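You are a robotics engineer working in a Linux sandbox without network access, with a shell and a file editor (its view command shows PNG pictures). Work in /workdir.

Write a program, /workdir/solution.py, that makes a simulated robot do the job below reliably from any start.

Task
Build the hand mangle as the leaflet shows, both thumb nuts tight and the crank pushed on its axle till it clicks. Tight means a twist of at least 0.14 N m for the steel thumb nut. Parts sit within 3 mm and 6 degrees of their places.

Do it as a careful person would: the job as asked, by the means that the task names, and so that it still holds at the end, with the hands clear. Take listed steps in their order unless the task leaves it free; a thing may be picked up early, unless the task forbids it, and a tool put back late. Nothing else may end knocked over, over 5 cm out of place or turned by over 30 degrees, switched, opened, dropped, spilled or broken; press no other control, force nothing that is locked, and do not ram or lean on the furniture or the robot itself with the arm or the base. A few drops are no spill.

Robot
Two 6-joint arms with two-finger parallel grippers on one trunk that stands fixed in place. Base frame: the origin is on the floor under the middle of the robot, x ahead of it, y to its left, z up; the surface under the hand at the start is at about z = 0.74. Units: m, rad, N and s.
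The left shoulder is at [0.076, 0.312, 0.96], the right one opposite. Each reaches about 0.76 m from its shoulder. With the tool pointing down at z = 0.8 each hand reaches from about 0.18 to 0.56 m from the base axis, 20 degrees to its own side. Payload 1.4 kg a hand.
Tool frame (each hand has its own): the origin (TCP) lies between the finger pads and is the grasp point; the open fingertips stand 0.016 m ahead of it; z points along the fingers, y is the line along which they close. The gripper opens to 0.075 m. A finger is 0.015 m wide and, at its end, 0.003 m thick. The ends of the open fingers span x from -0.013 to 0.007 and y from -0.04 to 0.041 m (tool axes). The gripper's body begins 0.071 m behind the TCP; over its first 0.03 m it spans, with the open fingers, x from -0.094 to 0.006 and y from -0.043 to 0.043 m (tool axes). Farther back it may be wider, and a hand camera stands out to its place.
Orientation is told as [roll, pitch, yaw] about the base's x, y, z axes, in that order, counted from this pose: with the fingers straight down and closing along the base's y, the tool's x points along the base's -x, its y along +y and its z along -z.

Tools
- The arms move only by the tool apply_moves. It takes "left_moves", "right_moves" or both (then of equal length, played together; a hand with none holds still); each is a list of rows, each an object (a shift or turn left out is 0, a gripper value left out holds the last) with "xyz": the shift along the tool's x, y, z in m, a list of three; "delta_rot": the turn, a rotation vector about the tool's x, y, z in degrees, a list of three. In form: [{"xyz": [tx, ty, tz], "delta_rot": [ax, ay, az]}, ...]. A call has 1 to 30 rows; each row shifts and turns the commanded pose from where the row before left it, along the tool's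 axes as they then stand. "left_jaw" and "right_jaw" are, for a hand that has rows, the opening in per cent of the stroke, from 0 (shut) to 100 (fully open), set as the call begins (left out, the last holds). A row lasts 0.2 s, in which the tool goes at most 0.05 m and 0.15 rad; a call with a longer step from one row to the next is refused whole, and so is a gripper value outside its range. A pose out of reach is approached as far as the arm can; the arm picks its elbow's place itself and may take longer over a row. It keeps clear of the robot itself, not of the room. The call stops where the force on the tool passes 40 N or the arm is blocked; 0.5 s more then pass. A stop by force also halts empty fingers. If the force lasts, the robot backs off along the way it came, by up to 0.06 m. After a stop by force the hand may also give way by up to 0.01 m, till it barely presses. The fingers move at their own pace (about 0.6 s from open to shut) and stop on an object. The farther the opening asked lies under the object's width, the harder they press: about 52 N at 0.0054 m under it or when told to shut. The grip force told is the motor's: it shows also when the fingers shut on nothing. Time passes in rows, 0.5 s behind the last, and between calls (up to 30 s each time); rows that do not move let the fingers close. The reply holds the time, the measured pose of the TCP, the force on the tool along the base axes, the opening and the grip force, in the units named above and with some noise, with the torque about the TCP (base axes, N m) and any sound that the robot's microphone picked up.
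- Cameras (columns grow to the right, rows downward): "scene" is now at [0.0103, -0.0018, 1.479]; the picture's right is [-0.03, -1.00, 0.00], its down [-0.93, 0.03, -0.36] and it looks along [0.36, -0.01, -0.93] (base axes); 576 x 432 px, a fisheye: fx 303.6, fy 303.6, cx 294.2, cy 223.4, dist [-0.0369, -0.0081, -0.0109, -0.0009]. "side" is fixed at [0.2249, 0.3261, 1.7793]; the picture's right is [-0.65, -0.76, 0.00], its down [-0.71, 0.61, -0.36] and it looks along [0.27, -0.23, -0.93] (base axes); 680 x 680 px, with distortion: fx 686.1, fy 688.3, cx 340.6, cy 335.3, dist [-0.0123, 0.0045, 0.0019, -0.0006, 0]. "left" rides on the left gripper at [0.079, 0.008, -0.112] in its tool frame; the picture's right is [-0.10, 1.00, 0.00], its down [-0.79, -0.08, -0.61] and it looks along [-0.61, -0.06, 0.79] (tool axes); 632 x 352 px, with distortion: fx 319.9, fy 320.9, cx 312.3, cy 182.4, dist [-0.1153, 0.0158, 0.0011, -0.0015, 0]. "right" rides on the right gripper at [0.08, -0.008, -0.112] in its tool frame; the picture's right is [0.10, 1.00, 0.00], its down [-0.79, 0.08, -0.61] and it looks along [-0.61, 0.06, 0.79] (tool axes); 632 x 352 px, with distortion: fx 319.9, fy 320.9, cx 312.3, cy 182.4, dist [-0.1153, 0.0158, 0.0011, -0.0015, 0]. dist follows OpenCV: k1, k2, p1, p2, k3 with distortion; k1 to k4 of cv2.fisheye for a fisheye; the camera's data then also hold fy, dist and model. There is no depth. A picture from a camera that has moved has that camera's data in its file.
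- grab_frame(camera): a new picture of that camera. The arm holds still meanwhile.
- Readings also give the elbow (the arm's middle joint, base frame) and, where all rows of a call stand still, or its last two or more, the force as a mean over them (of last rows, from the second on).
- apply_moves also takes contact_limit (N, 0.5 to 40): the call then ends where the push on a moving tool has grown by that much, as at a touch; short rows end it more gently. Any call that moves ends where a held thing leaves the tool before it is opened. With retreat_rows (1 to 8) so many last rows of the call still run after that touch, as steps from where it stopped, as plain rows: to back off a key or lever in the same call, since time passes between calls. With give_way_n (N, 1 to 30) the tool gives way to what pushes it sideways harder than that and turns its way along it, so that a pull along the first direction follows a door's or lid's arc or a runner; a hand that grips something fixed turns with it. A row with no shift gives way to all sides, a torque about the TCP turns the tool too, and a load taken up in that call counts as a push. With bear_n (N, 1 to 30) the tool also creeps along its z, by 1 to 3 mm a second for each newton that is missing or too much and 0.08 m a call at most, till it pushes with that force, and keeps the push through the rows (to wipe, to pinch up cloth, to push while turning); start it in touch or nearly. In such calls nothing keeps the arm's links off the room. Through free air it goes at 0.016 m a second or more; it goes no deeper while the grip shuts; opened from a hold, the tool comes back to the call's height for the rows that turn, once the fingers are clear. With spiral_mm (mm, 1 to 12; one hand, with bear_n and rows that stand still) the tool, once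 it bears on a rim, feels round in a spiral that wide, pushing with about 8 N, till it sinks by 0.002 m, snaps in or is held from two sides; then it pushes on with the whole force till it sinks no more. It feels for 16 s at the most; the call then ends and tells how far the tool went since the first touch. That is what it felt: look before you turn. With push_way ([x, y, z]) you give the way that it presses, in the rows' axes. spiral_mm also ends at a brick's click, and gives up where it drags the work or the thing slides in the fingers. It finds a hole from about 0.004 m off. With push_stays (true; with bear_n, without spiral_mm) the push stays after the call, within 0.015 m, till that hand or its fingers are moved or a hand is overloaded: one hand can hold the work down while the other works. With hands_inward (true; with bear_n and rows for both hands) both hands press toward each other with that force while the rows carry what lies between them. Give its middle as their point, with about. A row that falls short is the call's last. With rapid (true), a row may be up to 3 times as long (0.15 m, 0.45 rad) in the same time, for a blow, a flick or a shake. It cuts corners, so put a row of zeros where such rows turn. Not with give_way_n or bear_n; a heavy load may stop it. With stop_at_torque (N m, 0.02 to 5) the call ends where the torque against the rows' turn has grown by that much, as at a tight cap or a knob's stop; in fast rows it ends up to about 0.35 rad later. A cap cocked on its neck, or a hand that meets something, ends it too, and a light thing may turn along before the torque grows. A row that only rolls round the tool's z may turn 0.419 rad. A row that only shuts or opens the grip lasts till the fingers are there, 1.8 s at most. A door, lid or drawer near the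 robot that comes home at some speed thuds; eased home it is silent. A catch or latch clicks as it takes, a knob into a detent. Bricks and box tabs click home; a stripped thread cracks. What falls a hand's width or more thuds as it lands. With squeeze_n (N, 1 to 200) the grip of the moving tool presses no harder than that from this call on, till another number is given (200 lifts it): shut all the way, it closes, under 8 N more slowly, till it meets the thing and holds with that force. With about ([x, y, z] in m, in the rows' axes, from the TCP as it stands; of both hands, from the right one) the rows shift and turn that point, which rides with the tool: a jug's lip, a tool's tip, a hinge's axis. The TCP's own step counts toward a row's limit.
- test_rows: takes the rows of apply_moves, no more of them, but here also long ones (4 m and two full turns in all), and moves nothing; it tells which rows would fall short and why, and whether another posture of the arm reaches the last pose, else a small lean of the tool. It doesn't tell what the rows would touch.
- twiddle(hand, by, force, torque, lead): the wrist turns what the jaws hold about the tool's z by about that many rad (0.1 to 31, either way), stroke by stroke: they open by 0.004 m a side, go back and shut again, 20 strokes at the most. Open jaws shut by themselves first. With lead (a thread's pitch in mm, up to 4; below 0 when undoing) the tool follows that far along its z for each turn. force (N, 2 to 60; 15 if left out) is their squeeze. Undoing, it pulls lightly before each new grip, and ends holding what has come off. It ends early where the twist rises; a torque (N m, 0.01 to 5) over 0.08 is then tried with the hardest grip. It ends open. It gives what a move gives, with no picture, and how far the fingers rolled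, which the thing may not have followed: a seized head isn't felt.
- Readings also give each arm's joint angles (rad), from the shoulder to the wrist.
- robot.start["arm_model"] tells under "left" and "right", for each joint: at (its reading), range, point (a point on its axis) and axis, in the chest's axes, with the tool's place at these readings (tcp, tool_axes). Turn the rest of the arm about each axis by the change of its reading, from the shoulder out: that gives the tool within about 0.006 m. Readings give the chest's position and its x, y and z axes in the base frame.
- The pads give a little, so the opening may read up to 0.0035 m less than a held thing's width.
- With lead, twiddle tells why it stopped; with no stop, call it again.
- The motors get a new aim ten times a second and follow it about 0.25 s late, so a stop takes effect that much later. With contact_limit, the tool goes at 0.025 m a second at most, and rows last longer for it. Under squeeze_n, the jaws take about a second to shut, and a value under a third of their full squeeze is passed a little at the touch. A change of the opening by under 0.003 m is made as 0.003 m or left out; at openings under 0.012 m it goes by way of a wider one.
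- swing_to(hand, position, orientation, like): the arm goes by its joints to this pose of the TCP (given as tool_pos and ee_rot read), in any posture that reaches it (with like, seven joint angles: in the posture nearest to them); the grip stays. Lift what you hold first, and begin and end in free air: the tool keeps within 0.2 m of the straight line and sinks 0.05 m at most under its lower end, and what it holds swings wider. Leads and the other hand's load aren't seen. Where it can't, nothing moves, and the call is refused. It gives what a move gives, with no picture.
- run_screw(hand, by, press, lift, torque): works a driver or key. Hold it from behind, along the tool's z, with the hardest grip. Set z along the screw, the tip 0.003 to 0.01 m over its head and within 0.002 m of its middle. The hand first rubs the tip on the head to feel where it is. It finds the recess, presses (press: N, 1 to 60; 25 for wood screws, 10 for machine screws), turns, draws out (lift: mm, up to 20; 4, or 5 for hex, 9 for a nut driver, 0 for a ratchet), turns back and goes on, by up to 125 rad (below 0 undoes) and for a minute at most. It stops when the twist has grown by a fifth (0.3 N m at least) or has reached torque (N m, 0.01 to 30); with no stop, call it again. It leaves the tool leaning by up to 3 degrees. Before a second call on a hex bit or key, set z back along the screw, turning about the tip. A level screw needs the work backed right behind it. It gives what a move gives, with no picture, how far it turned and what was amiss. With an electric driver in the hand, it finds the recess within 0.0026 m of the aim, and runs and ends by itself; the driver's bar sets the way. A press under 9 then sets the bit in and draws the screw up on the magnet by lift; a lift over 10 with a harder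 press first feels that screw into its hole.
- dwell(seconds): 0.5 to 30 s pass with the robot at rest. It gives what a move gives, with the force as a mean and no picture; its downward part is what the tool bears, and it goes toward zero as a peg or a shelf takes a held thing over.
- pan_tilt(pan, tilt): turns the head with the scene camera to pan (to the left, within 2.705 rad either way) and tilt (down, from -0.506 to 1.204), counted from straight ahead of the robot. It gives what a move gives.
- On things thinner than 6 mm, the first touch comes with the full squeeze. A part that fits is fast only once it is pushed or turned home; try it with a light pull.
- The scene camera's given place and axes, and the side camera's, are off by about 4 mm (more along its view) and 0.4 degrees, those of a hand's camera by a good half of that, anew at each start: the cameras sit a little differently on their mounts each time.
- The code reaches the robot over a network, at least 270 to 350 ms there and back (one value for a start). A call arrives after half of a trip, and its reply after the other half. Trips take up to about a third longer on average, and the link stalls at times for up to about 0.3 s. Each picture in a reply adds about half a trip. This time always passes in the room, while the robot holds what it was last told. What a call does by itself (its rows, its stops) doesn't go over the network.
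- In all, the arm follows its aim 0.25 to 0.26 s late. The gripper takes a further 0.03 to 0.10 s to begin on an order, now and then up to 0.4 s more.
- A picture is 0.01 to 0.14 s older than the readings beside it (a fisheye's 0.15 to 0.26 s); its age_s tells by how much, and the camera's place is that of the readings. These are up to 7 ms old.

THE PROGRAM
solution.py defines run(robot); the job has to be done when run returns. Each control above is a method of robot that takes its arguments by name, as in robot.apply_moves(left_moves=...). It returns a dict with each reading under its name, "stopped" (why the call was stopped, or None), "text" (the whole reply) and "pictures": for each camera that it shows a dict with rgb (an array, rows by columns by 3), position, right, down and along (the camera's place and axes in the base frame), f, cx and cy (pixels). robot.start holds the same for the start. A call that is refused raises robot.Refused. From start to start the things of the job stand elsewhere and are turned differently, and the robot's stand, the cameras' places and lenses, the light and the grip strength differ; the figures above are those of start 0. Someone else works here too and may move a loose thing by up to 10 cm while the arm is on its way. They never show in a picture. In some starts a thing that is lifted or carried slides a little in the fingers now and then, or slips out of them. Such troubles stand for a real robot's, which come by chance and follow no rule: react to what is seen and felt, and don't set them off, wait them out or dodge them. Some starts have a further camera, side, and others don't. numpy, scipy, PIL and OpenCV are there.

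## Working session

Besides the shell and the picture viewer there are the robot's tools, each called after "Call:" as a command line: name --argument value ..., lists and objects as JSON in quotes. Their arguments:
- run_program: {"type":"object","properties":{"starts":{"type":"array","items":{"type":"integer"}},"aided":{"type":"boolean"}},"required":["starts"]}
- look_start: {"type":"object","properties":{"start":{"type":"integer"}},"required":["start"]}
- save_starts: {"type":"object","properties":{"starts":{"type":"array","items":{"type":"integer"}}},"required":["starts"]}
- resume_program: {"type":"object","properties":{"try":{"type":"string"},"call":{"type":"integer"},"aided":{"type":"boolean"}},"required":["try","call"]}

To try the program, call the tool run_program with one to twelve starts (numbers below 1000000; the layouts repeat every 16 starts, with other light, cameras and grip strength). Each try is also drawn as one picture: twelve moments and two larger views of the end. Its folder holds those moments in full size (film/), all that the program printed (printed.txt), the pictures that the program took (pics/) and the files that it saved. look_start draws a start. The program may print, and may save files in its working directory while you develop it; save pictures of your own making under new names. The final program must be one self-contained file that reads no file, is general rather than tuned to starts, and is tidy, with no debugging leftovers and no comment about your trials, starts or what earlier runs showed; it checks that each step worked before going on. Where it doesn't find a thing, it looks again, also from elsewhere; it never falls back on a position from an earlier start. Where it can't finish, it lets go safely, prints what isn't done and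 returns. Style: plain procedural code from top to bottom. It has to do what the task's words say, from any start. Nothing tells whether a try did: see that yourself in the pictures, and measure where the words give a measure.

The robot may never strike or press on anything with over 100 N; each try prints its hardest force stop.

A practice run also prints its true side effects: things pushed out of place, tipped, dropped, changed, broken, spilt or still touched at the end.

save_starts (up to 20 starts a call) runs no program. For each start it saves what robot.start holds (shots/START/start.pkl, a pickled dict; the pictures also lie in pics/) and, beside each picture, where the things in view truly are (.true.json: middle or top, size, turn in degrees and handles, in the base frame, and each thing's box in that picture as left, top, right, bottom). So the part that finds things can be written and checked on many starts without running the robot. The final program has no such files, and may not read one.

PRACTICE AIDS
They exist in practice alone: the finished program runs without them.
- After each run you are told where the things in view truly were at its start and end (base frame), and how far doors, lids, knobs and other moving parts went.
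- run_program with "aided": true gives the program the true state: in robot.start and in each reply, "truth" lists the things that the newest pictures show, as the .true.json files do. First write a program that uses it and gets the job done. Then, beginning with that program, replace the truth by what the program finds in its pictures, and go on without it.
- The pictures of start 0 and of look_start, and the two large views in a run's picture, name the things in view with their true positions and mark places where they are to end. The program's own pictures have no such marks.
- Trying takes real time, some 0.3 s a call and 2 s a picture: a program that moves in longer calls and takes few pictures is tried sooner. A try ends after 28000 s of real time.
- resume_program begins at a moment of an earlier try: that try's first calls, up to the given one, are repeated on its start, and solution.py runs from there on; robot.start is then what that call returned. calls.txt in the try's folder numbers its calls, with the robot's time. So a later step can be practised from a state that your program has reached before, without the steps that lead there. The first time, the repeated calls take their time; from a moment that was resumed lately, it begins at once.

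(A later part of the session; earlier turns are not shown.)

```bash
cd /workdir; wc -l src/*.py; df -h /workdir | tail -1
```

```text
   154 src/a_geometry.py
   174 src/b_shapes.py
   167 src/c_belief.py
   362 src/d_seeing.py
   375 src/d_spotting.py
   404 src/e_moving.py
   311 src/f_planning.py
    62 src/g_start.py
   197 src/h_handling.py
   120 src/i_pressing.py
    97 src/i_screwing.py
   337 src/j_building.py
    61 src/k_run.py
  2821 total
/dev/vda        252G   36G   46G  45% /
```

```bash
cd /workdir; cat src/j_building.py
```

```text
# ---------------------------------------------------------------- putting a part in its seat

GUIDE = dict(lower_bearing='frame', lower_roller='lower_bearing', upper_roller='frame', upper_bearing='frame',
             buffer='upper_bearing', crank='upper_roller')
GIVE = .12 * MM  # how far the readings run on for each newton of push
LEAN_IN = dict(pan=4 * DEG, upper_bearing=7 * DEG)  # parts whose edges are not chamfered enter with one edge first
NEAR_ENOUGH = dict(pan=.0025, nut=.0025, crank=.003, upper_bearing=.004, buffer=.007)  # the bar presses the buffers home
NUDGES = grid(np.arange(-14, 15), np.arange(-14, 15)) * .3 * MM


def seat_of(step):
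    """The step's seat, shifted as the parts that guide it are."""
    kind, seat = SEATS[step][0], own_pose('base') @ SEATS[step][1]
    shifts = []
    for name in built_in():
        nominal = own_pose('base') @ things[name]['seat']
        if KINDS[name] == GUIDE.get(kind) and nominal[1, 3] * seat[1, 3] > -.002:
            V = move(nominal, shape_of(name)['V'])
            point = np.clip(seat[:3, 3], V.min(0), V.max(0))
            shifts.append(move(own_pose(name) @ inv(nominal), point) - point)
    return shift(np.mean(shifts or [np.zeros(3)], axis=0) * [1, 1, kind == 'crank']) @ seat


def seating(name, step, plan, gap=0):
    """The tool pose at which the held part is so far before its seat; a leaning part has its low edge nearer the middle."""
    kind = KINDS[name]
    T = carrying(name, seat_poses(kind, seat_of(step)), plan['goal'], EY if kind == 'crank' else AXIS.get(kind))
    lean = about(seat_of(step)[:3, 3], turn(EY, plan['lean']))
    return shift(-way_in(kind) * gap - np.sign(plan['lean']) * .003 * EX) @ lean @ T


def leading_points(name, T):
    """The points of a held part, in the tool, that lead when the tool is at T."""
    kind = KINDS[name]
    V = move(own_pose(name), shape_of(name)['V'])
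    ahead = move(T, V) @ way_in(kind)
    return V[ahead > ahead.max() - .008]


def gap_left(name, step, plan):
    T = seating(name, step, plan)
    return -miss(plan['hand'], T, leading_points(name, T)).mean(0) @ way_in(KINDS[name])


def waiting_pose(name, step, plan):
    """A roomy place from which the held part can come before its guides."""
    hand, kind = plan['hand'], KINDS[name]
    offsets = grid([0, -.008, .008], [.026, .04, .055, .07]) @ [EX, -way_in(kind)]
    T = shift(offsets) @ seating(name, step, plan, ENTRY[kind] * MM)
    room = np.minimum(joints(hand, T, False)[1], .05)
    return T[(clearance(T, laden_balls(hand), obstacles(hand), .022) + room - .05 * np.abs(offsets).sum(1)).argmax()]


def watch(robot, name, step, plan):
    """Has the free hand look on from where it stays out of the way. Returns the hands that see the part."""
    hand, other = plan['hand'], OTHER[plan['hand']]
    entry, seated = seating(name, step, plan, ENTRY[KINDS[name]] * MM), seating(name, step, plan, plan['drop'])
    stations = joints(hand, np.array([tool(hand), entry, seated, seated @ at(z=-60)]))[0]
    target = move((entry + seated) / 2 @ own_pose(name), shape_of(name)['mid'])
    score, q = vantage(other, name, target, insight(imagined(hand, tool(hand)), name),
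                       obstacles(other) + [body for q in stations for body in arm_zone(hand, q)])
    if score < 5:
        return [hand]
    look_from(robot, other, q)
    return [hand, other]


def line_up(robot, name, step, plan, nudge):
    """Brings the held part just before its guides, again and again until the pictures show it in line.
    Returns how far it is off the way to its seat."""
    hand, way = plan['hand'], way_in(KINDS[name])

    def in_line(tolerance):
        T = seating(name, step, plan)
        return np.linalg.norm(np.cross(miss(hand, T, leading_points(name, T)) - nudge, way), axis=1).max() < tolerance * MM

    for count in range(4):
        for again in range(3):
            glide(robot, hand, run_up(hand, shift(nudge) @ seating(name, step, plan, (ENTRY[KINDS[name]] + 6) * MM), way, .012))
            if in_line(.6 + .2 * (count + again)):
                break
        if not check_grip(robot, name, plan['eyes']):
            raise Stopped('the part does not look right')
        if in_line(.8 + .25 * count):
            break
    T = seating(name, step, plan)
    return miss(hand, T, leading_points(name, T)).mean(0)


def best_lean(name, step, plan):
    """Toward which side a part had best lean as it enters; 0 if it need not, or cannot."""
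    kind = KINDS[name]
    if kind not in LEAN_IN:
        return 0
    leans = np.array(BOTH) * LEAN_IN[kind]
    T = np.array([[seating(name, step, dict(plan, lean=lean), (ENTRY[kind] + gap) * MM) for gap in (-3, 20)] for lean in leans])
    score = ease(plan['hand'], T, np.full((2, 2), plan['width']), surroundings([name]))
    return leans[(score - .1 * strain(plan['hand'], T[:, 0])).argmax()] * (score.max() > 0)


def slide_in(robot, name, step, plan):
    """Sets a leaning part on the rim of its guide, slides it till its low edge meets the guide's wall, and rights it."""
    hand, entry, side = plan['hand'], ENTRY[KINDS[name]] * MM, np.sign(plan['lean']) * EX
    point = leading_points(name, tool(hand)).mean(0)
    play(robot, {hand: pushing(hand, at(z=-(gap_left(name, step, plan) - entry) / MM - 1) @ tool(hand), -1.5 * EZ, point, .002)})
    play(robot, {hand: pushing(hand, shift(.005 * side) @ tool(hand), 2 * side - 2 * EZ, point, .001)})
    plan['lean'] = 0
    T = seating(name, step, plan, min(gap_left(name, step, plan), entry - .002))
    play(robot, {hand: pushing(hand, T, side - 2.5 * EZ, point, .003)})


def rub_in(robot, name, step, plan):
    """Works the leaning pan in between its rails: along its length till both ends of its low edge have dropped in,
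    then against the rail, and once more along its length when it is level. A light grip lets it rock."""
    hand, side = plan['hand'], np.sign(plan['lean']) * EX
    point, leaning = leading_points(name, tool(hand)).mean(0), seating(name, step, plan, .003)
    plan['lean'] = 0
    level = seating(name, step, plan)
    play(robot, {hand: pushing(hand, leaning, -2.5 * EZ, point, .002)})
    set_jaws(robot, hand, 0, squeeze_n=7)
    for T, way in ((leaning, EY), (leaning, -EY), (leaning, 0 * EY), (leaning, side), (level, side / 3), (level, EY), (level, -EY), (level, 0 * EY)):
        play(robot, {hand: pushing(hand, shift(.005 * way) @ T, 1.5 * way - 2.5 * EZ, point, .0015)})
    set_jaws(robot, hand, 0, squeeze_n=200)


def sink(robot, name, step, plan, end):
    """Moves the held part into its guides, pressing where it sticks. Returns how far from end it stays."""
    hand, way = plan['hand'], way_in(KINDS[name])
    entry, force, gap = ENTRY[KINDS[name]] * MM, 0, gap_left(name, step, plan)
    least, more = gap, 1.5 if KINDS[name] in SQUEEZE else 4
    for _ in range(20):
        inside = gap < entry - .004
        if gap < end + .001 or force > (3 if inside else 1) * more:
            break
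        advance = .001 if force else min(gap - end + .001, .03 if inside else gap - entry + .007)
        T = seating(name, step, plan, gap - advance) if inside else shift(way * advance) @ tool(hand)
        play(robot, {hand: pushing(hand, T, force * way, leading_points(name, T).mean(0))})
        gap = gap_left(name, step, plan)
        progress, least = least - gap, min(least, gap)
        force = 0 if progress > (.002 if force else advance - .003 - .3 * advance * inside) and progress > .001 else force + more
    return gap - end + GIVE * force


def insert(robot, name, step, plan):
    """Brings a held part into its guides, as far as the fingers can follow. Where it does not go in,
    the next try is at the likeliest place left."""
    hand, kind = plan['hand'], KINDS[name]
    way, entry = way_in(kind), ENTRY[kind] * MM
    across = np.array([EX, np.cross(EX, way)])
    fits = np.exp(-(np.linalg.norm(NUDGES[:, None] - NUDGES, axis=2) / .0012) ** 4)
    chance = np.exp(-.5 * (NUDGES ** 2).sum(1) / .0013 ** 2)
    world['intent'] = hand, plan['goal']
    travel(robot, hand, joints(hand, waiting_pose(name, step, plan))[0])
    plan['eyes'] = watch(robot, name, step, plan)
    world['intent'] = hand, plan['goal']
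    check_grip(robot, name, plan['eyes'])
    jams = 0
    for count in range(8):
        score, drop = seat_ease(hand, kind, seating(name, step, plan)[None], np.array([plan['width']]), surroundings([name]))
        if score[0] < -.7:
            raise Stopped('the part has slid too far')
        end = plan['drop'] = drop[0]
        plan['lean'] = best_lean(name, step, plan) if count % 3 < 2 else 0
        off = across @ line_up(robot, name, step, plan, NUDGES[(fits @ chance).argmax()] @ across)
        if plan['lean']:
            (rub_in if kind == 'pan' else slide_in)(robot, name, step, plan)
        left = sink(robot, name, step, plan, end)
        for _ in range(2):
            if .0025 < left < entry - end - .005:
                straight(robot, hand, seating(name, step, plan, min(end + left + .008, entry - .003)), .004)
                jolt(.6)
                check_grip(robot, name, plan['eyes'])
                left = sink(robot, name, step, plan, end)
        if kind in SQUEEZE:
            check_grip(robot, name, plan['eyes'])
            left = gap_left(name, step, plan) - end
        jams += left < entry - end - .005 and kind != 'crank'
        if left < NEAR_ENOUGH.get(kind, .005) or jams > 1:
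            return True
        chance *= 1 - .8 * fits[np.linalg.norm(NUDGES - off, axis=1).argmin()]
        jolt(.6)
        straight(robot, hand, shift(way * (gap_left(name, step, plan) - entry - .012)) @ tool(hand), .008)
    return False


def displacement(name):
    """How far a built-in part is from its seat, at most. Along its stud, pin or axle it may still be on its way."""
    V, kind = telling_points(name) * (KINDS[name] != 'crank'), KINDS[name]
    off = move(own_pose(name), V) - move(own_pose('base') @ things[name]['seat'], V)
    leniency = dict(nut=[1, 1, .15], buffer=[.6, .6, .3], crank=[1, .15, 1], bar=[.8, .8, .6],
                    lower_roller=[1, .6, 1], upper_roller=[1, .5, 1]).get(kind, 1)
    return np.linalg.norm(off * leniency, axis=1).max()


def look_alikes(name):
    """Poses that are easily taken for the believed one: the crank hanging another way, the pan riding on a rail."""
    if KINDS[name] == 'crank':
        return own_pose(name) @ turns(EY, 36)
    riding = [at(0, 3 * s, 3) @ turn(EX, 2.2 * s * DEG) for s in BOTH] + [at(1.5 * s, 0, 2.5) @ turn(EY, -5 * s * DEG) for s in BOTH]
    return [own_pose(name), *own_pose('base') @ things[name]['seat'] @ np.array([at(), *riding])]


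def sits(robot, name, eyes, sigma):
    """Looks whether a part is in its seat, from further places while a doubt is left."""
    pictures = [look(robot, hand) for hand in eyes]
    while True:
        if KINDS[name] in ('pan', 'crank'):
            choose(pictures, name, look_alikes(name))
            pictures = [digest(pic) for pic in pictures]
        match, amount = confirm(pictures, name, sigma)
        if match > .4 and amount > 15 and displacement(name) < .0025:
            return True
        if len(pictures) > 3:
            return match > .3 and displacement(name) < .0032
        known = sum(insight(pic, name) for pic in pictures)
        options = {hand: vantage(hand, name, middle(name), known, obstacles(hand)) for hand in SIDE}
        hand = max(options, key=lambda hand: options[hand][0])
        look_from(robot, hand, options[hand][1])
        pictures.append(look(robot, hand))


def release(robot, name, step, plan):
    """Lets a part go in its guides and looks whether it sits."""
    hand, kind = plan['hand'], KINDS[name]
    stays = gap_left(name, step, plan) * (kind in ('nut', 'buffer', 'crank'))
    T = seating(name, step, plan) @ own_pose(name)
    let_go(robot, hand, plan['width'] + RELEASE_WIDER)
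    put(name, shift(-way_in(kind) * stays) @ T, spread(1, 15), seat=SEATS[step][1] @ inv(seat_of(step)) @ T)
    jolt(.6)
    if not sits(robot, name, plan['eyes'], np.array([2, 2, 3 + plan['drop'] / MM / 2, 60, 60, 60]) * 1e-3):
        things[name]['seat'] = None
    return things[name]['seat'] is not None


def fell_in(robot, name, step):
    """Looks whether a part that was lost over its seat lies in it."""
    kind, last, sigma = KINDS[name], world['last'][name], spread(3, 60)
    T = shift(-way_in(kind) * LET_GO.get(kind, [0])[0] * MM) @ seat_of(step)
    if np.linalg.norm(move(last - T, shape_of(name)['mid'])[:2]) > .04:
        return False
    pic = view(robot, move(T, shape_of(name)['mid']), .2)
    put(name, T, spread(1, 15), seat=SEATS[step][1])
    if retrace([pic], name, sigma)[0] < .6 or not sits(robot, name, [pic['hand']], sigma):
        del things[name]
        world['last'][name] = last
    return name in things


def next_part(robot, step):
    """The part for a step, if it can be found: of two, the one that lies more to the seat's side."""
    kind, seat = SEATS[step]
    names = [name for name in KINDS if KINDS[name] == kind and name not in built_in()]
    found = [name for name in names if name in things or find(robot, name)]
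    return max(found, key=lambda name: middle(name) @ [-.2, np.sign(seat[1, 3]), 0], default=None)


def try_step(robot, step):
    """One attempt at a step of the leaflet. Tells whether it is done."""
    kind, seat = SEATS[step]
    if any(fell_in(robot, name, step) for name in lost() if KINDS[name] == kind):
        return True
    name = next_part(robot, step)
    if name is None:
        return False
    plan = direct_plan(name, step)
    wanted = min(.45, plan['ideal'] - .3) - .15 * world['staged'].count((name, 0))
    if plan['score'] < max(wanted, -1) and restage(robot, name, step):
        return False
    if plan['score'] < -1:
        if not (misses(kind, own_pose(name)) and rake(robot, name)):
            doubt(name)
        return False
    if kind == 'upper_bearing':
        make_room(robot, np.sign(seat[1, 3]))
    if name not in things or not pick(robot, name, plan):
        return False
    world['clicks'] = 0
    if not insert(robot, name, step, plan):
        raise Stopped('does not go in')
    if kind == 'nut':
        start_thread(robot, step, plan)
    return release(robot, name, step, plan)


def check_below(robot, step):
    """Looks whether the parts that a step builds on are still in their seats."""
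    kind, seat = SEATS[step]
    below = [other for other, _ in SEATS[:step] if other != kind][-1:]
    for name in built_in():
        if KINDS[name] in below and things[name]['seat'][1, 3] * seat[1, 3] > -.002:
            if not sits(robot, name, [view(robot, middle(name), .2)['hand']], spread(3, 60)):
                things[name]['seat'] = None
    return True


def in_jig(name):
    return name in JIG_PLACES and np.linalg.norm(middle(name) - move(JIG_PLACES[name], shape_of(name)['mid'])) < .025


def lies_well(name, later):
    """Whether a thing lies flat on the board, where it will ride along and can be taken afterwards."""
    T, (x, y, z) = own_pose(name), middle(name) / MM
    flat = move(T, shape_of(name)['V'])[:, 2].min() > -.002 and np.abs(T[2, :3]).max() > .99
    rolls = KINDS[name] in ('nut', 'buffer') and abs(T[2, 2]) < .9
    inside = BOARD_X[0] + 8 < x < BOARD_X[1] - 12 and BOARD_Y[0] + 8 < y < BOARD_Y[1] - 8
    others = {other for other in loose() if not in_jig(other)}
    in_the_way = any(handle_plan(hand, later, others - {name})['score'] < min(.6, .8 * handle_plan(hand, later, others)['score']) for hand in SIDE)
    return flat and inside and not rolls and not in_the_way and max(pick_table(hand, name, later)[0].max() for hand in SIDE) > .4


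def gather(robot, name, later):
    """One attempt to have a thing lie well on the board. Tells whether nothing more is to be done for it."""
    if name not in things and not find(robot, name) or in_jig(name) or lies_well(name, later):
        return True
    steps = [step for step, (kind, seat) in enumerate(SEATS) if kind == KINDS[name]]
    return not restage(robot, name, steps[-int(middle(name)[1] < 0)], later)


def recover(robot):
    """Frees the hands after a stop, each time in another way."""
    for count in range(7):
        shun()
        with contextlib.suppress(robot.Refused, *TROUBLES):
            return free_hands(robot, count > 3)


def persist(robot, attempts, action, *arguments):
    """Repeats an action until it tells of success."""
    for _ in range(attempts):
        try:
            if action(robot, *arguments):
                return True
        except (robot.Refused, *TROUBLES):
            recover(robot)
    return False
```

```bash
cd /workdir; cat src/d_spotting.py
```

```text
# ---------------------------------------------------------------- spotting things by colour and outline

# Red over green, blue over green and brightness, as logarithms against the board's brown: mean and spread.
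COLOURS = dict(
    brown=((0, 0, -.1), (.07, .09, .4)), wood=((-.05, -.14, .5), (.09, .1, .3)), red=((.78, 0, 0), (.2, .16, .6)),
    brass=((.15, -.75, 0), (.16, .27, .6)), black=((-.19, .16, -.9), (.09, .09, .4)),
    steel=((-.24, .18, .4), (.09, .09, .6)), grey=((-.25, .2, .2), (.09, .09, .4)),
    cream=((-.23, .08, .85), (.08, .09, .25)),
    blue=((-.65, .6, 0), (.2, .2, .6)), green=((-.72, -.08, -.3), (.2, .15, .6)))
ON_FLAT = np.array([1, 1, .05, .05, .05, 1])
BEARINGS = unit(np.random.default_rng(0).normal(size=(6000, 3)))
BEARINGS = BEARINGS[peaks(np.zeros(len(BEARINGS)), BEARINGS, .17, 400)]
templates = {}


def evenly(weights, count):
    total = np.cumsum(weights)
    return np.searchsorted(total, (np.arange(count) + .5) / count * total[-1])


def template(kind):
    """For each bearing: points on the shape's visible edges, on its main colour and just around it, with directions."""
    if kind not in templates:
        body, rng, rows = SHAPES[kind], np.random.default_rng(0), []
        colour, E = body['pieces'][0]['colour'], body['edges']
        faces = np.concatenate([c['faces'] for c in body['pieces'] if c['colour'] == colour])
        normals = np.cross(faces[:, 1] - faces[:, 0], faces[:, 2] - faces[:, 0])
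        chosen = evenly(np.linalg.norm(normals, axis=1), 400)
        surface, normals = np.einsum('ni,nij->nj', rng.dirichlet([1, 1, 1], 400), faces[chosen]), unit(normals[chosen])
        normals *= np.sign(outside(body['pieces'], surface + 1e-4 * normals))[:, None]
        cloud = rng.choice(SKIN[kind], 300) + rng.normal(size=(300, 3)) * 4 * MM
        for eye in body['mid'] + .25 * BEARINGS:
            posed = [(body, shift(-eye))]
            i = facing_edges(body, eye)
            i = i[~hidden(E[i, :3] - eye, posed)]
            i = i[evenly(edge_weight(E[i], eye) * E[i, 14] * np.linalg.norm(np.cross(E[i, 3:6], unit(E[i, :3] - eye)), axis=1), 56)]
            j = evenly(~hidden(surface - eye, posed) * np.abs(normals @ unit(eye - body['mid'])) + 1e-9, 16)
            rows.append(np.vstack([E[i, :3], surface[j], cloud[evenly(~hidden(3 * (cloud - eye), posed), 16)],
                                   E[i, 3:6], unit(E[i, 6:9] + E[i, 9:12]), normals[j]]))
        H = ConvexHull(body['V'])
        sides = np.diff(H.points[H.simplices], axis=1)
        area = np.linalg.norm(np.cross(sides[:, 0], sides[:, 1]), axis=1)
        templates[kind] = dict(points=np.array(rows, np.float32), colour=colour, feet=H.equations[evenly(area, 200), :3],
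                               skin=skin(body['pieces'], max(3, body['radius'] / MM / 8)))
    return templates[kind]


def tint(pic, colour):
    """How likely each pixel is to have that colour rather than the board's or the table's."""
    if 'shades' not in pic:
        r, g, b = np.log(cv2.GaussianBlur(np.float32(pic['rgb']), (0, 0), .8) + 10).transpose(2, 0, 1)
        shades = np.dstack([r - g, b - g, (r + g + b) / 3])
        C = move(inv(camera(pic)), grid(np.arange(-240, 95, 10), np.arange(-375, 355, 10), [0]) * MM)
        C = C[in_picture(pic, C)]
        C = C[~hidden(C, bodies(pic).values())]
        if len(C) > 20:
            world['brown'] = np.median(sample(shades, project(pic, C)), axis=0)
        pic['shades'] = np.float16(shades - world['brown'])
    shades, likely = np.float32(pic['shades']), {}
    for name in {colour, 'brown', 'wood'}:
        mean, sigma = np.float32(COLOURS[name])
        likely[name] = np.exp(np.square(shades - mean) @ (-.5 / sigma ** 2))
    return likely[colour] / (sum(likely.values()) + .02)


def ground_spots(pic):
    """Every other pixel, where its ray meets the work's level, how far off, and whether a part could lie there."""
    if 'spots' not in pic:
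        rows, columns = pic['rgb'].shape[:2]
        uv, view = grid(np.arange(0, rows, 2), np.arange(0, columns, 2))[:, ::-1], camera(pic)
        C = np.c_[(uv - [pic['cx'], pic['cy']]) / pic['f'], np.ones(len(uv))]
        for _ in range(6):
            C[:, :2] += (uv - project(pic, C)) / pic['f']
        depth = (view[2, 3] - .01) / np.maximum(-C @ view[2, :3], 1e-3)
        spots = move(view, C * depth[:, None])
        on_board = ground_gaps(move(view, C * (depth * view[2, 3] / (view[2, 3] - .01))[:, None])) < .005
        possible = (on_board | (np.abs(move(inv(table()), spots)[:, :2] + [.025, 0]) < [.285, .56]).all(1)) & (depth < .5)
        possible &= ~hidden(C * depth[:, None], [(dict(pieces=[LEAFLET]), inv(view) @ table())])
        masks = [cv2.resize(np.uint8(mask.reshape(-1, columns // 2)), (columns, rows)) for mask in (possible, on_board)]
        pic['spots'] = np.int16(uv), np.float32(spots), np.float32(depth), *masks
    return pic['spots']


def unclaimed(pic, colour, but, lying=True):
    """Two maps of a colour's tint where no known shape accounts for it; the second also leaves out the table's."""
    claimed = np.zeros(pic['rgb'].shape[:2], np.uint8)
    alike = dict(steel=('grey', 'cream', 'black'), grey=('steel', 'cream', 'black'), brass=('wood',)).get(colour, ()) + (colour,)
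    for name, (body, M) in bodies(pic).items():
        for c in body['pieces'] if name != but and name not in lost() else ():
            C = move(M, np.vstack([c['V'], c['faces'].mean(1)]))
            if (c['colour'] in alike or name not in ('board', *KINDS)) and C[:, 2].min() > 0:
                cv2.fillConvexPoly(claimed, cv2.convexHull(project(pic, C).clip(-4000, 4000).astype(np.int32)), 1)
    possible, on_board = ground_spots(pic)[3:]
    tinted = tint(pic, colour) * (possible if lying else 1) * (127 - 102 * cv2.dilate(claimed, np.ones((5, 5))))
    return np.pad(np.uint8([tinted, tinted * (on_board if colour == 'wood' else 1)]), ((0, 0), (1, 1), (1, 1)))


def posed_template(pic, kind, M):
    """For poses M in the camera's frame: the template's points, its edges' directions and the points' weights."""
    M = M.astype(np.float32)
    rows = template(kind)['points'][((inv(M)[:, :3, 3] - SHAPES[kind]['mid']) @ BEARINGS.T).argmax(1)]
    rows = rows @ M[:, :3, :3].transpose(0, 2, 1)
    C, upward = rows[:, :88] + M[:, None, :3, 3], rows[:, 144:] @ pic['up']
    if template(kind)['colour'] in GLOSSY:  # a face shows what the ray of sight meets after its reflection
        rays = unit(C[:, 56:72])
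        upward[:, 56:] = rays @ pic['up'] - 2 * (rays * rows[:, 200:]).sum(2) * upward[:, 56:]
    return C, rows[:, 88:144], lit(upward)


def likeness(pic, kind, M, colours, width):
    """For poses M in the camera's frame: how well edges are found, and the colour within and around the shape."""
    C, along, weights = posed_template(pic, kind, M)
    normal = (along * C[:, :56, 2:] - C[:, :56] * along[..., 2:])[..., 1::-1] * np.float32([1, -1])
    uv = project(pic, C)
    return (support(widened(pic, width), direction_bins(normal), uv[:, :56], weights[:, :56] if template(kind)['colour'] in GLOSSY else None),
            support(colours, 0, uv[:, 56:72], weights[:, 56:]), support(colours, 1, uv[:, 72:]))


def ground_gaps(P):
    """The height of points over table, board or base."""
    x, y = P[..., 0] / MM, P[..., 1] / MM
    on_board = (x > BOARD_X[0]) & (x < BOARD_X[1]) & (y > BOARD_Y[0]) & (y < BOARD_Y[1])
    return P[..., 2] - np.where((x > -75) & (x < 44) & (np.abs(y) < 129), BASE_TOP, np.where(on_board, 0, TABLE_Z)) * MM


def borne(point):
    """Whether the board or the free part of the table is under a point."""
    on_table = move(inv(table()), point)
    return ground_gaps(point * [1, 1, 0]) < .005 or on_table[0] > TABLE_X * MM and outside(ROOM['pieces'], on_table) > 0


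def settled(kind, T, eye, points):
    """The poses T moved along the line of sight until they rest on the ground."""
    sight = move(T, SHAPES[kind]['mid']) - eye
    for _ in range(2):
        T = shift(sight * (ground_gaps(move(T, points)).min(1) / np.maximum(-sight[:, 2], .02)).clip(-.5, .5)[:, None]) @ T
    return T


def wobble(kind, T):
    """How far a pose is from resting on points all round its middle (m)."""
    P = move(T, template(kind)['skin'])
    gaps, aside = ground_gaps(P), (P - P.mean(0)) @ turns(EZ, 12)[:, :3, 0].T
    return (np.abs(gaps)[:, None] + .5 * np.maximum(-aside, 0)).min(0).max()


def usual_foot(kind):
    return EX if kind == 'crank' else -EZ


def usualness(kind, T, flat):
    return flat * np.where(T[..., 2, :3] @ usual_foot(kind) < -.99, .12, .05)


def scattered(pic, kind, colours, count, rng):
    """Resting poses drawn where the picture has the shape's colour, and which of them lie flat."""
    body = SHAPES[kind]
    uv, spots, depth = ground_spots(pic)[:3]
    tinted, small = (.4 * colours[0] + .6 * colours[1]) / 127, body['radius'] < .03
    # a patch that is much larger than a small thing is something else, such as glare
    blobs = np.stack([cv2.blur(tinted - small * cv2.dilate(cv2.erode(tinted, np.ones((2 * size, 2 * size))), np.ones((3 * size, 3 * size))),
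                               (size, size)) for size in (9, 15, 25, 41)])
    weight = blobs[np.digitize(min(body['radius'], .02) * pic['f'] / depth, (12, 20, 32)), uv[:, 1] + 1, uv[:, 0] + 1]
    if weight.max() < .25:
        return None, None
    spots = spots[evenly((weight * (weight > .2)) ** 3 * np.minimum(depth, .5) ** 2, count)]
    flat = rng.random(count) < (.35 if small else .9)
    feet = np.where(flat[:, None], rng.choice(template(kind)['feet'], count), unit(rng.normal(size=(count, 3))))
    feet[flat & (rng.random(count) < .5)] = usual_foot(kind)
    axis = unit(np.cross(feet, -EZ) + 1e-9 * EX)
    R = turn(EZ, rng.uniform(0, 2 * np.pi, count)) @ spin(axis * np.arccos(-feet[:, 2:].clip(-1, 1)))
    anchor = body['mid'] + (rng.choice(SKIN[kind], count) - body['mid']) * (.4 if small else 1)
    return shift(spots) @ R @ shift(-anchor), flat


def scene_of(pic, name, lying=True):
    """A picture made ready for the search for one thing."""
    return dict(pic=pic, kind=KINDS[name], view=camera_on(pic, carrier_of(pic, name), world['X']),
                colours=unclaimed(pic, template(KINDS[name])['colour'], name, lying),
                others={key: item for key, item in bodies(pic).items() if key not in (name, *lost())})


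def bred(scene, T, freedom, rng, resting):
    """Breeds poses, each free along the axes it is given in, toward those that look like the picture."""
    pic, kind, view = scene['pic'], scene['kind'], scene['view']
    body, points = SHAPES[kind], template(kind)['skin']
    points = points[ConvexHull(points).vertices][:60] if resting else None
    for width in (11, 9, 7, 5, 5, 3):
        T = settled(kind, T, view[:3, 3], points) if resting else T
        edges, within, around = np.hstack([likeness(pic, kind, batch, scene['colours'], width)
                                           for batch in np.array_split(inv(view) @ T, len(T) // 500 + 1)])
        score = edges + .4 * within - .3 * around + .4 * usualness(kind, T, freedom[:, 3] == 0)
        mids, size = move(T, body['mid']), body['radius']
        best = peaks(score, np.c_[mids / size, T[:, :3, 2], np.abs(T[:, :3, 0]), freedom[:, 3]], width / 40, 24, .05 * resting)
        if width > 3:
            best = np.repeat(best, 50)
            step = width / 3 * np.linalg.norm(mids[best] - view[:3, 3], axis=1)[:, None] / pic['f']
            x = rng.normal(size=(len(best), 6)) * step * np.r_[1, 1, 1, np.ones(3) * 1.5 / size] * freedom[best]
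            x[::50] = 0
            T, freedom = shift(mids[best]) @ twist(x) @ shift(-mids[best]) @ T[best], freedom[best]
    return T[best[:8]], freedom[best[:8]]


def fit_one(scenes, T, sigma):
    """Fits one thing to pictures from the guess T. Returns pose, match and amount."""
    body, guess = SHAPES[scenes[0]['kind']], T
    prior = np.linalg.inv(own_doubt(scenes[0]['kind'], T, sigma))
    for k, reach in enumerate((4, 3, 2, 1.5)):
        poses = [inv(scene['view']) @ T for scene in scenes]
        if k % 2 == 0:
            seen = [visible_edges(scene['pic'], {**scene['others'], 'it': (body, M)}, ['it']) for scene, M in zip(scenes, poses)]
        if not any(seen):
            return T, 0, 0
        terms = [edge_terms(scene['pic'], body, M, edges['it'], reach) for scene, M, edges in zip(scenes, poses, seen) if edges]
        terms, x, off = [np.concatenate(column) for column in zip(*terms)], np.zeros(6), untwist(inv(guess) @ T)
        for _ in range(3):
            H, b, match = edge_evidence(terms, x, reach)
            x = np.linalg.solve(H + prior, b - prior @ off)
        T = T @ twist(x)
    return T, match, terms[3].sum()


def judged(scenes, T, sigma):
    """Fits a thing from the guess T. Returns the pose, a rating (about 1 if it is there) and that rating's weight."""
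    T, match, amount = fit_one(scenes, T, sigma)
    tints, shown = [], []
    for scene in scenes:
        pic, colours = scene['pic'], scene['colours']
        C, along, weights = (part[0] for part in posed_template(pic, scene['kind'], (inv(scene['view']) @ T)[None]))
        uv, clear = project(pic, C), in_picture(pic, C) & ~hidden(C * .97, scene['others'].values())
        tints.append(.4 * support(colours, 0, uv[56:72], weights[56:] * clear[56:72] + 1e-3) -
                     .3 * support(colours, 1, uv[72:], clear[72:] + 1e-3))
        shown.append(clear[:56].mean() + 1e-3)
    return T, match + np.average(tints, weights=shown), max(shown) ** 2 * min(np.sqrt(amount / 60), 1.5)


def par(kind, T, sigma):
    """The rating above which a picture speaks for a thing lying at T: lower for a likely pose, and for a mirror."""
    return .7 - usualness(kind, T, sigma[3] < sigma[5]) + np.clip(30 * (wobble(kind, T) - .0015), 0, .1) - .05 * (kind == 'nut')


def spot(scene):
    """The likeliest resting places of a thing in a picture: (word, pose, spread)."""
    kind, rng = scene['kind'], np.random.default_rng(0)
    T, flat = scattered(scene['pic'], kind, scene['colours'], 14000, rng)
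    if T is None:
        return []
    found = []
    for T, freedom in zip(*bred(scene, T, np.where(flat[:, None], [1, 1, 0, 0, 0, 1], 1.), rng, True)):
        sigma = spread(2, 2 / SHAPES[kind]['radius']) * (1 if freedom[3] else ON_FLAT)
        T, rating, weight = judged([scene], T, sigma)
        T = settled(kind, T[None], scene['view'][:3, 3], template(kind)['skin'])[0]
        found.append(((rating - par(kind, T, sigma)) * weight, T, sigma))
    return found


def misses(kind, T):
    """How often a thing was thought to lie at T, and could not be had there."""
    return sum(missed == kind and np.linalg.norm(place - move(T, SHAPES[kind]['mid'])) < .02 for missed, place in world['misses'])


def discover(name, pictures):
    """Takes a thing to lie where the pictures speak for it most, if anywhere. Returns the weight of their word."""
    kind, options = KINDS[name], []
    things.pop(name, None)
    scenes = [scene_of(pic, name) for pic in pictures]
    for pic, scene in zip(pictures, scenes):
        if name not in pic:
            pic[name] = spot(scene)
            shrink(pic)
        options += [option for option in pic[name] if option[0] > -.05]
    others = [(shape_of(other), own_pose(other)) for other, thing in things.items() if not thing['hand']]
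    options = [option for option in options if clearance(option[1], balls(SKIN[kind], 0), others, .001) > -.004 and
               borne(move(option[1], SHAPES[kind]['mid']))]
    if not options:
        return 0
    places = np.array([np.r_[move(T, SHAPES[kind]['mid']) * 50, T[:3, 2], np.abs(T[:3, 0])] for word, T, sigma in options])
    votes = []
    for i in peaks(np.array([option[0] for option in options]), places, .12, 10):
        word, T, sigma = options[i]
        lenient = np.maximum(sigma, spread(1, 20))
        T = fit_one(scenes, fit_one(scenes, T, lenient)[0], lenient)[0]
        fits, needed = [judged([scene], T, lenient / 2) for scene in scenes], par(kind, T, sigma)
        votes.append((sum((rating - needed) * weight for fit, rating, weight in fits) - .3 * misses(kind, T), T, sigma))
    vote, T, sigma = max(votes, key=lambda option: option[0])
    if vote > .05:
        put(name, T, sigma)
    return vote


def retrace(pictures, name, sigma, least_weight=.15, least_rating=.55):
    """Searches round a thing's believed pose for a better one, if enough of it is in view.
    Returns its rating and that rating's weight."""
    thing, T, rng = things[name], own_pose(name), np.random.default_rng(0)
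    scenes = [scene_of(pic, name, False) for pic in pictures]
    rating, weight = judged(scenes, T, spread(.3, 3))[1:]
    if weight < least_weight:
        return rating, weight
    trials = about(move(T, shape_of(name)['mid']), twist(rng.normal(size=(5000, 6)) * sigma)) @ T
    freedom = np.tile(sigma / np.repeat([sigma[:3].max(), sigma[3:].max()], 3), (len(trials), 1))
    fits = [judged(scenes, guess, sigma / 3) for scene in scenes for guess in bred(scene, trials, freedom, rng, False)[0][:4]]
    fit = max(fits, key=lambda fit: fit[1] - (fit[2] < .6 * weight))
    if fit[1] > max(rating + .08, least_rating) and fit[2] > .6 * weight:
        T, rating, weight = fit
        put(name, T, sigma / 5, thing['hand'], thing['seat'])
    return rating, weight


def confirm(pictures, name, sigma):
    """How well pictures show a thing, and on how many edges; if not well, after a search round its pose."""
    before = things[name]
    if any(match < .6 and amount > 5 for match, amount in (pic['matches'].get(name, (0, 0)) for pic in pictures)):
        retrace(pictures, name, sigma)
    if things[name] is not before:
        for pic in pictures:
            digest(pic)
    return agreement({k: pic['matches'].get(name, (0, 0)) for k, pic in enumerate(pictures)}, range(len(pictures)), 0)


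def choose(pictures, name, poses):
    """Takes a thing to be at that one of the poses which the pictures show best."""
    scenes, thing = [scene_of(pic, name, False) for pic in pictures], things[name]
    fits = [judged(scenes, T, spread(1.5, 40)) for T in poses]
    put(name, max(fits, key=lambda fit: (fit[1] - .4) * fit[2])[0], spread(1, 20), thing['hand'], thing['seat'])


def hole_shade(pic, name, side):
    """How bright the middle of the end of a frame's leg is against the face round it; 1 if that is not in plain view."""
    posed = bodies(pic)
    M = posed[name][1]
    inner, outer = (move(M, np.vstack([circle(r, z, (side * STUD_X, 0)) for z in (0, 94)]) * MM) for r in (1.8, 6))
    seen = in_picture(pic, outer) & ~hidden(.995 * outer, posed.values()) & (np.abs(unit(outer) @ M[:3, 2]) > .3)
    if seen.sum() < 14:
        return 1
    return np.divide(*(np.median(sample(np.float32(pic['rgb']), project(pic, P[seen])).sum(1)) + 1 for P in (inner, outer)))


def doubt(name):
    """Gives up where a thing was thought to be, so that it is sought anew."""
    world['misses'].append((KINDS[name], middle(name)))
    del things[name]
    album.clear()


def loose():
    return [name for name, thing in things.items() if not thing['hand'] and thing['seat'] is None and name != 'base']


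def shrink(pic):
    """Drops a picture's maps that are quickly made again."""
    for key in [key for key in pic if key[0] == 'wide']:
        del pic[key]


def look(robot, hand):
    """Takes a picture with a hand and learns from it. A loose thing that is not where it was is sought, or forgotten."""
    pic = digest(take_picture(robot, hand))
    if pic['sound']:
        album[:] = album[-13:] + [pic]
        for name in loose():
            match, amount = pic['matches'].get(name, (1, 0))
            if KINDS[name] == 'frame' and match > .55 and hole_shade(pic, name, -1) < .85 * min(hole_shade(pic, name, 1), 1):
                put(name, own_pose(name) @ turn(EZ, np.pi), spread(1, 15))
            if match < .45 and amount > 12:
                rating, weight = retrace([pic], name, spread(4, 4 / shape_of(name)['radius']) * ON_FLAT, .35, .72)
                if rating < .65 and weight > .5:
                    album[:], T = [pic], own_pose(name)
                    if discover(name, album) < .2:
                        put(name, T, spread(2, 2 / shape_of(name)['radius']) * ON_FLAT)
                        if rating < .45:
                            del things[name]
    shrink(pic)
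    return pic
```

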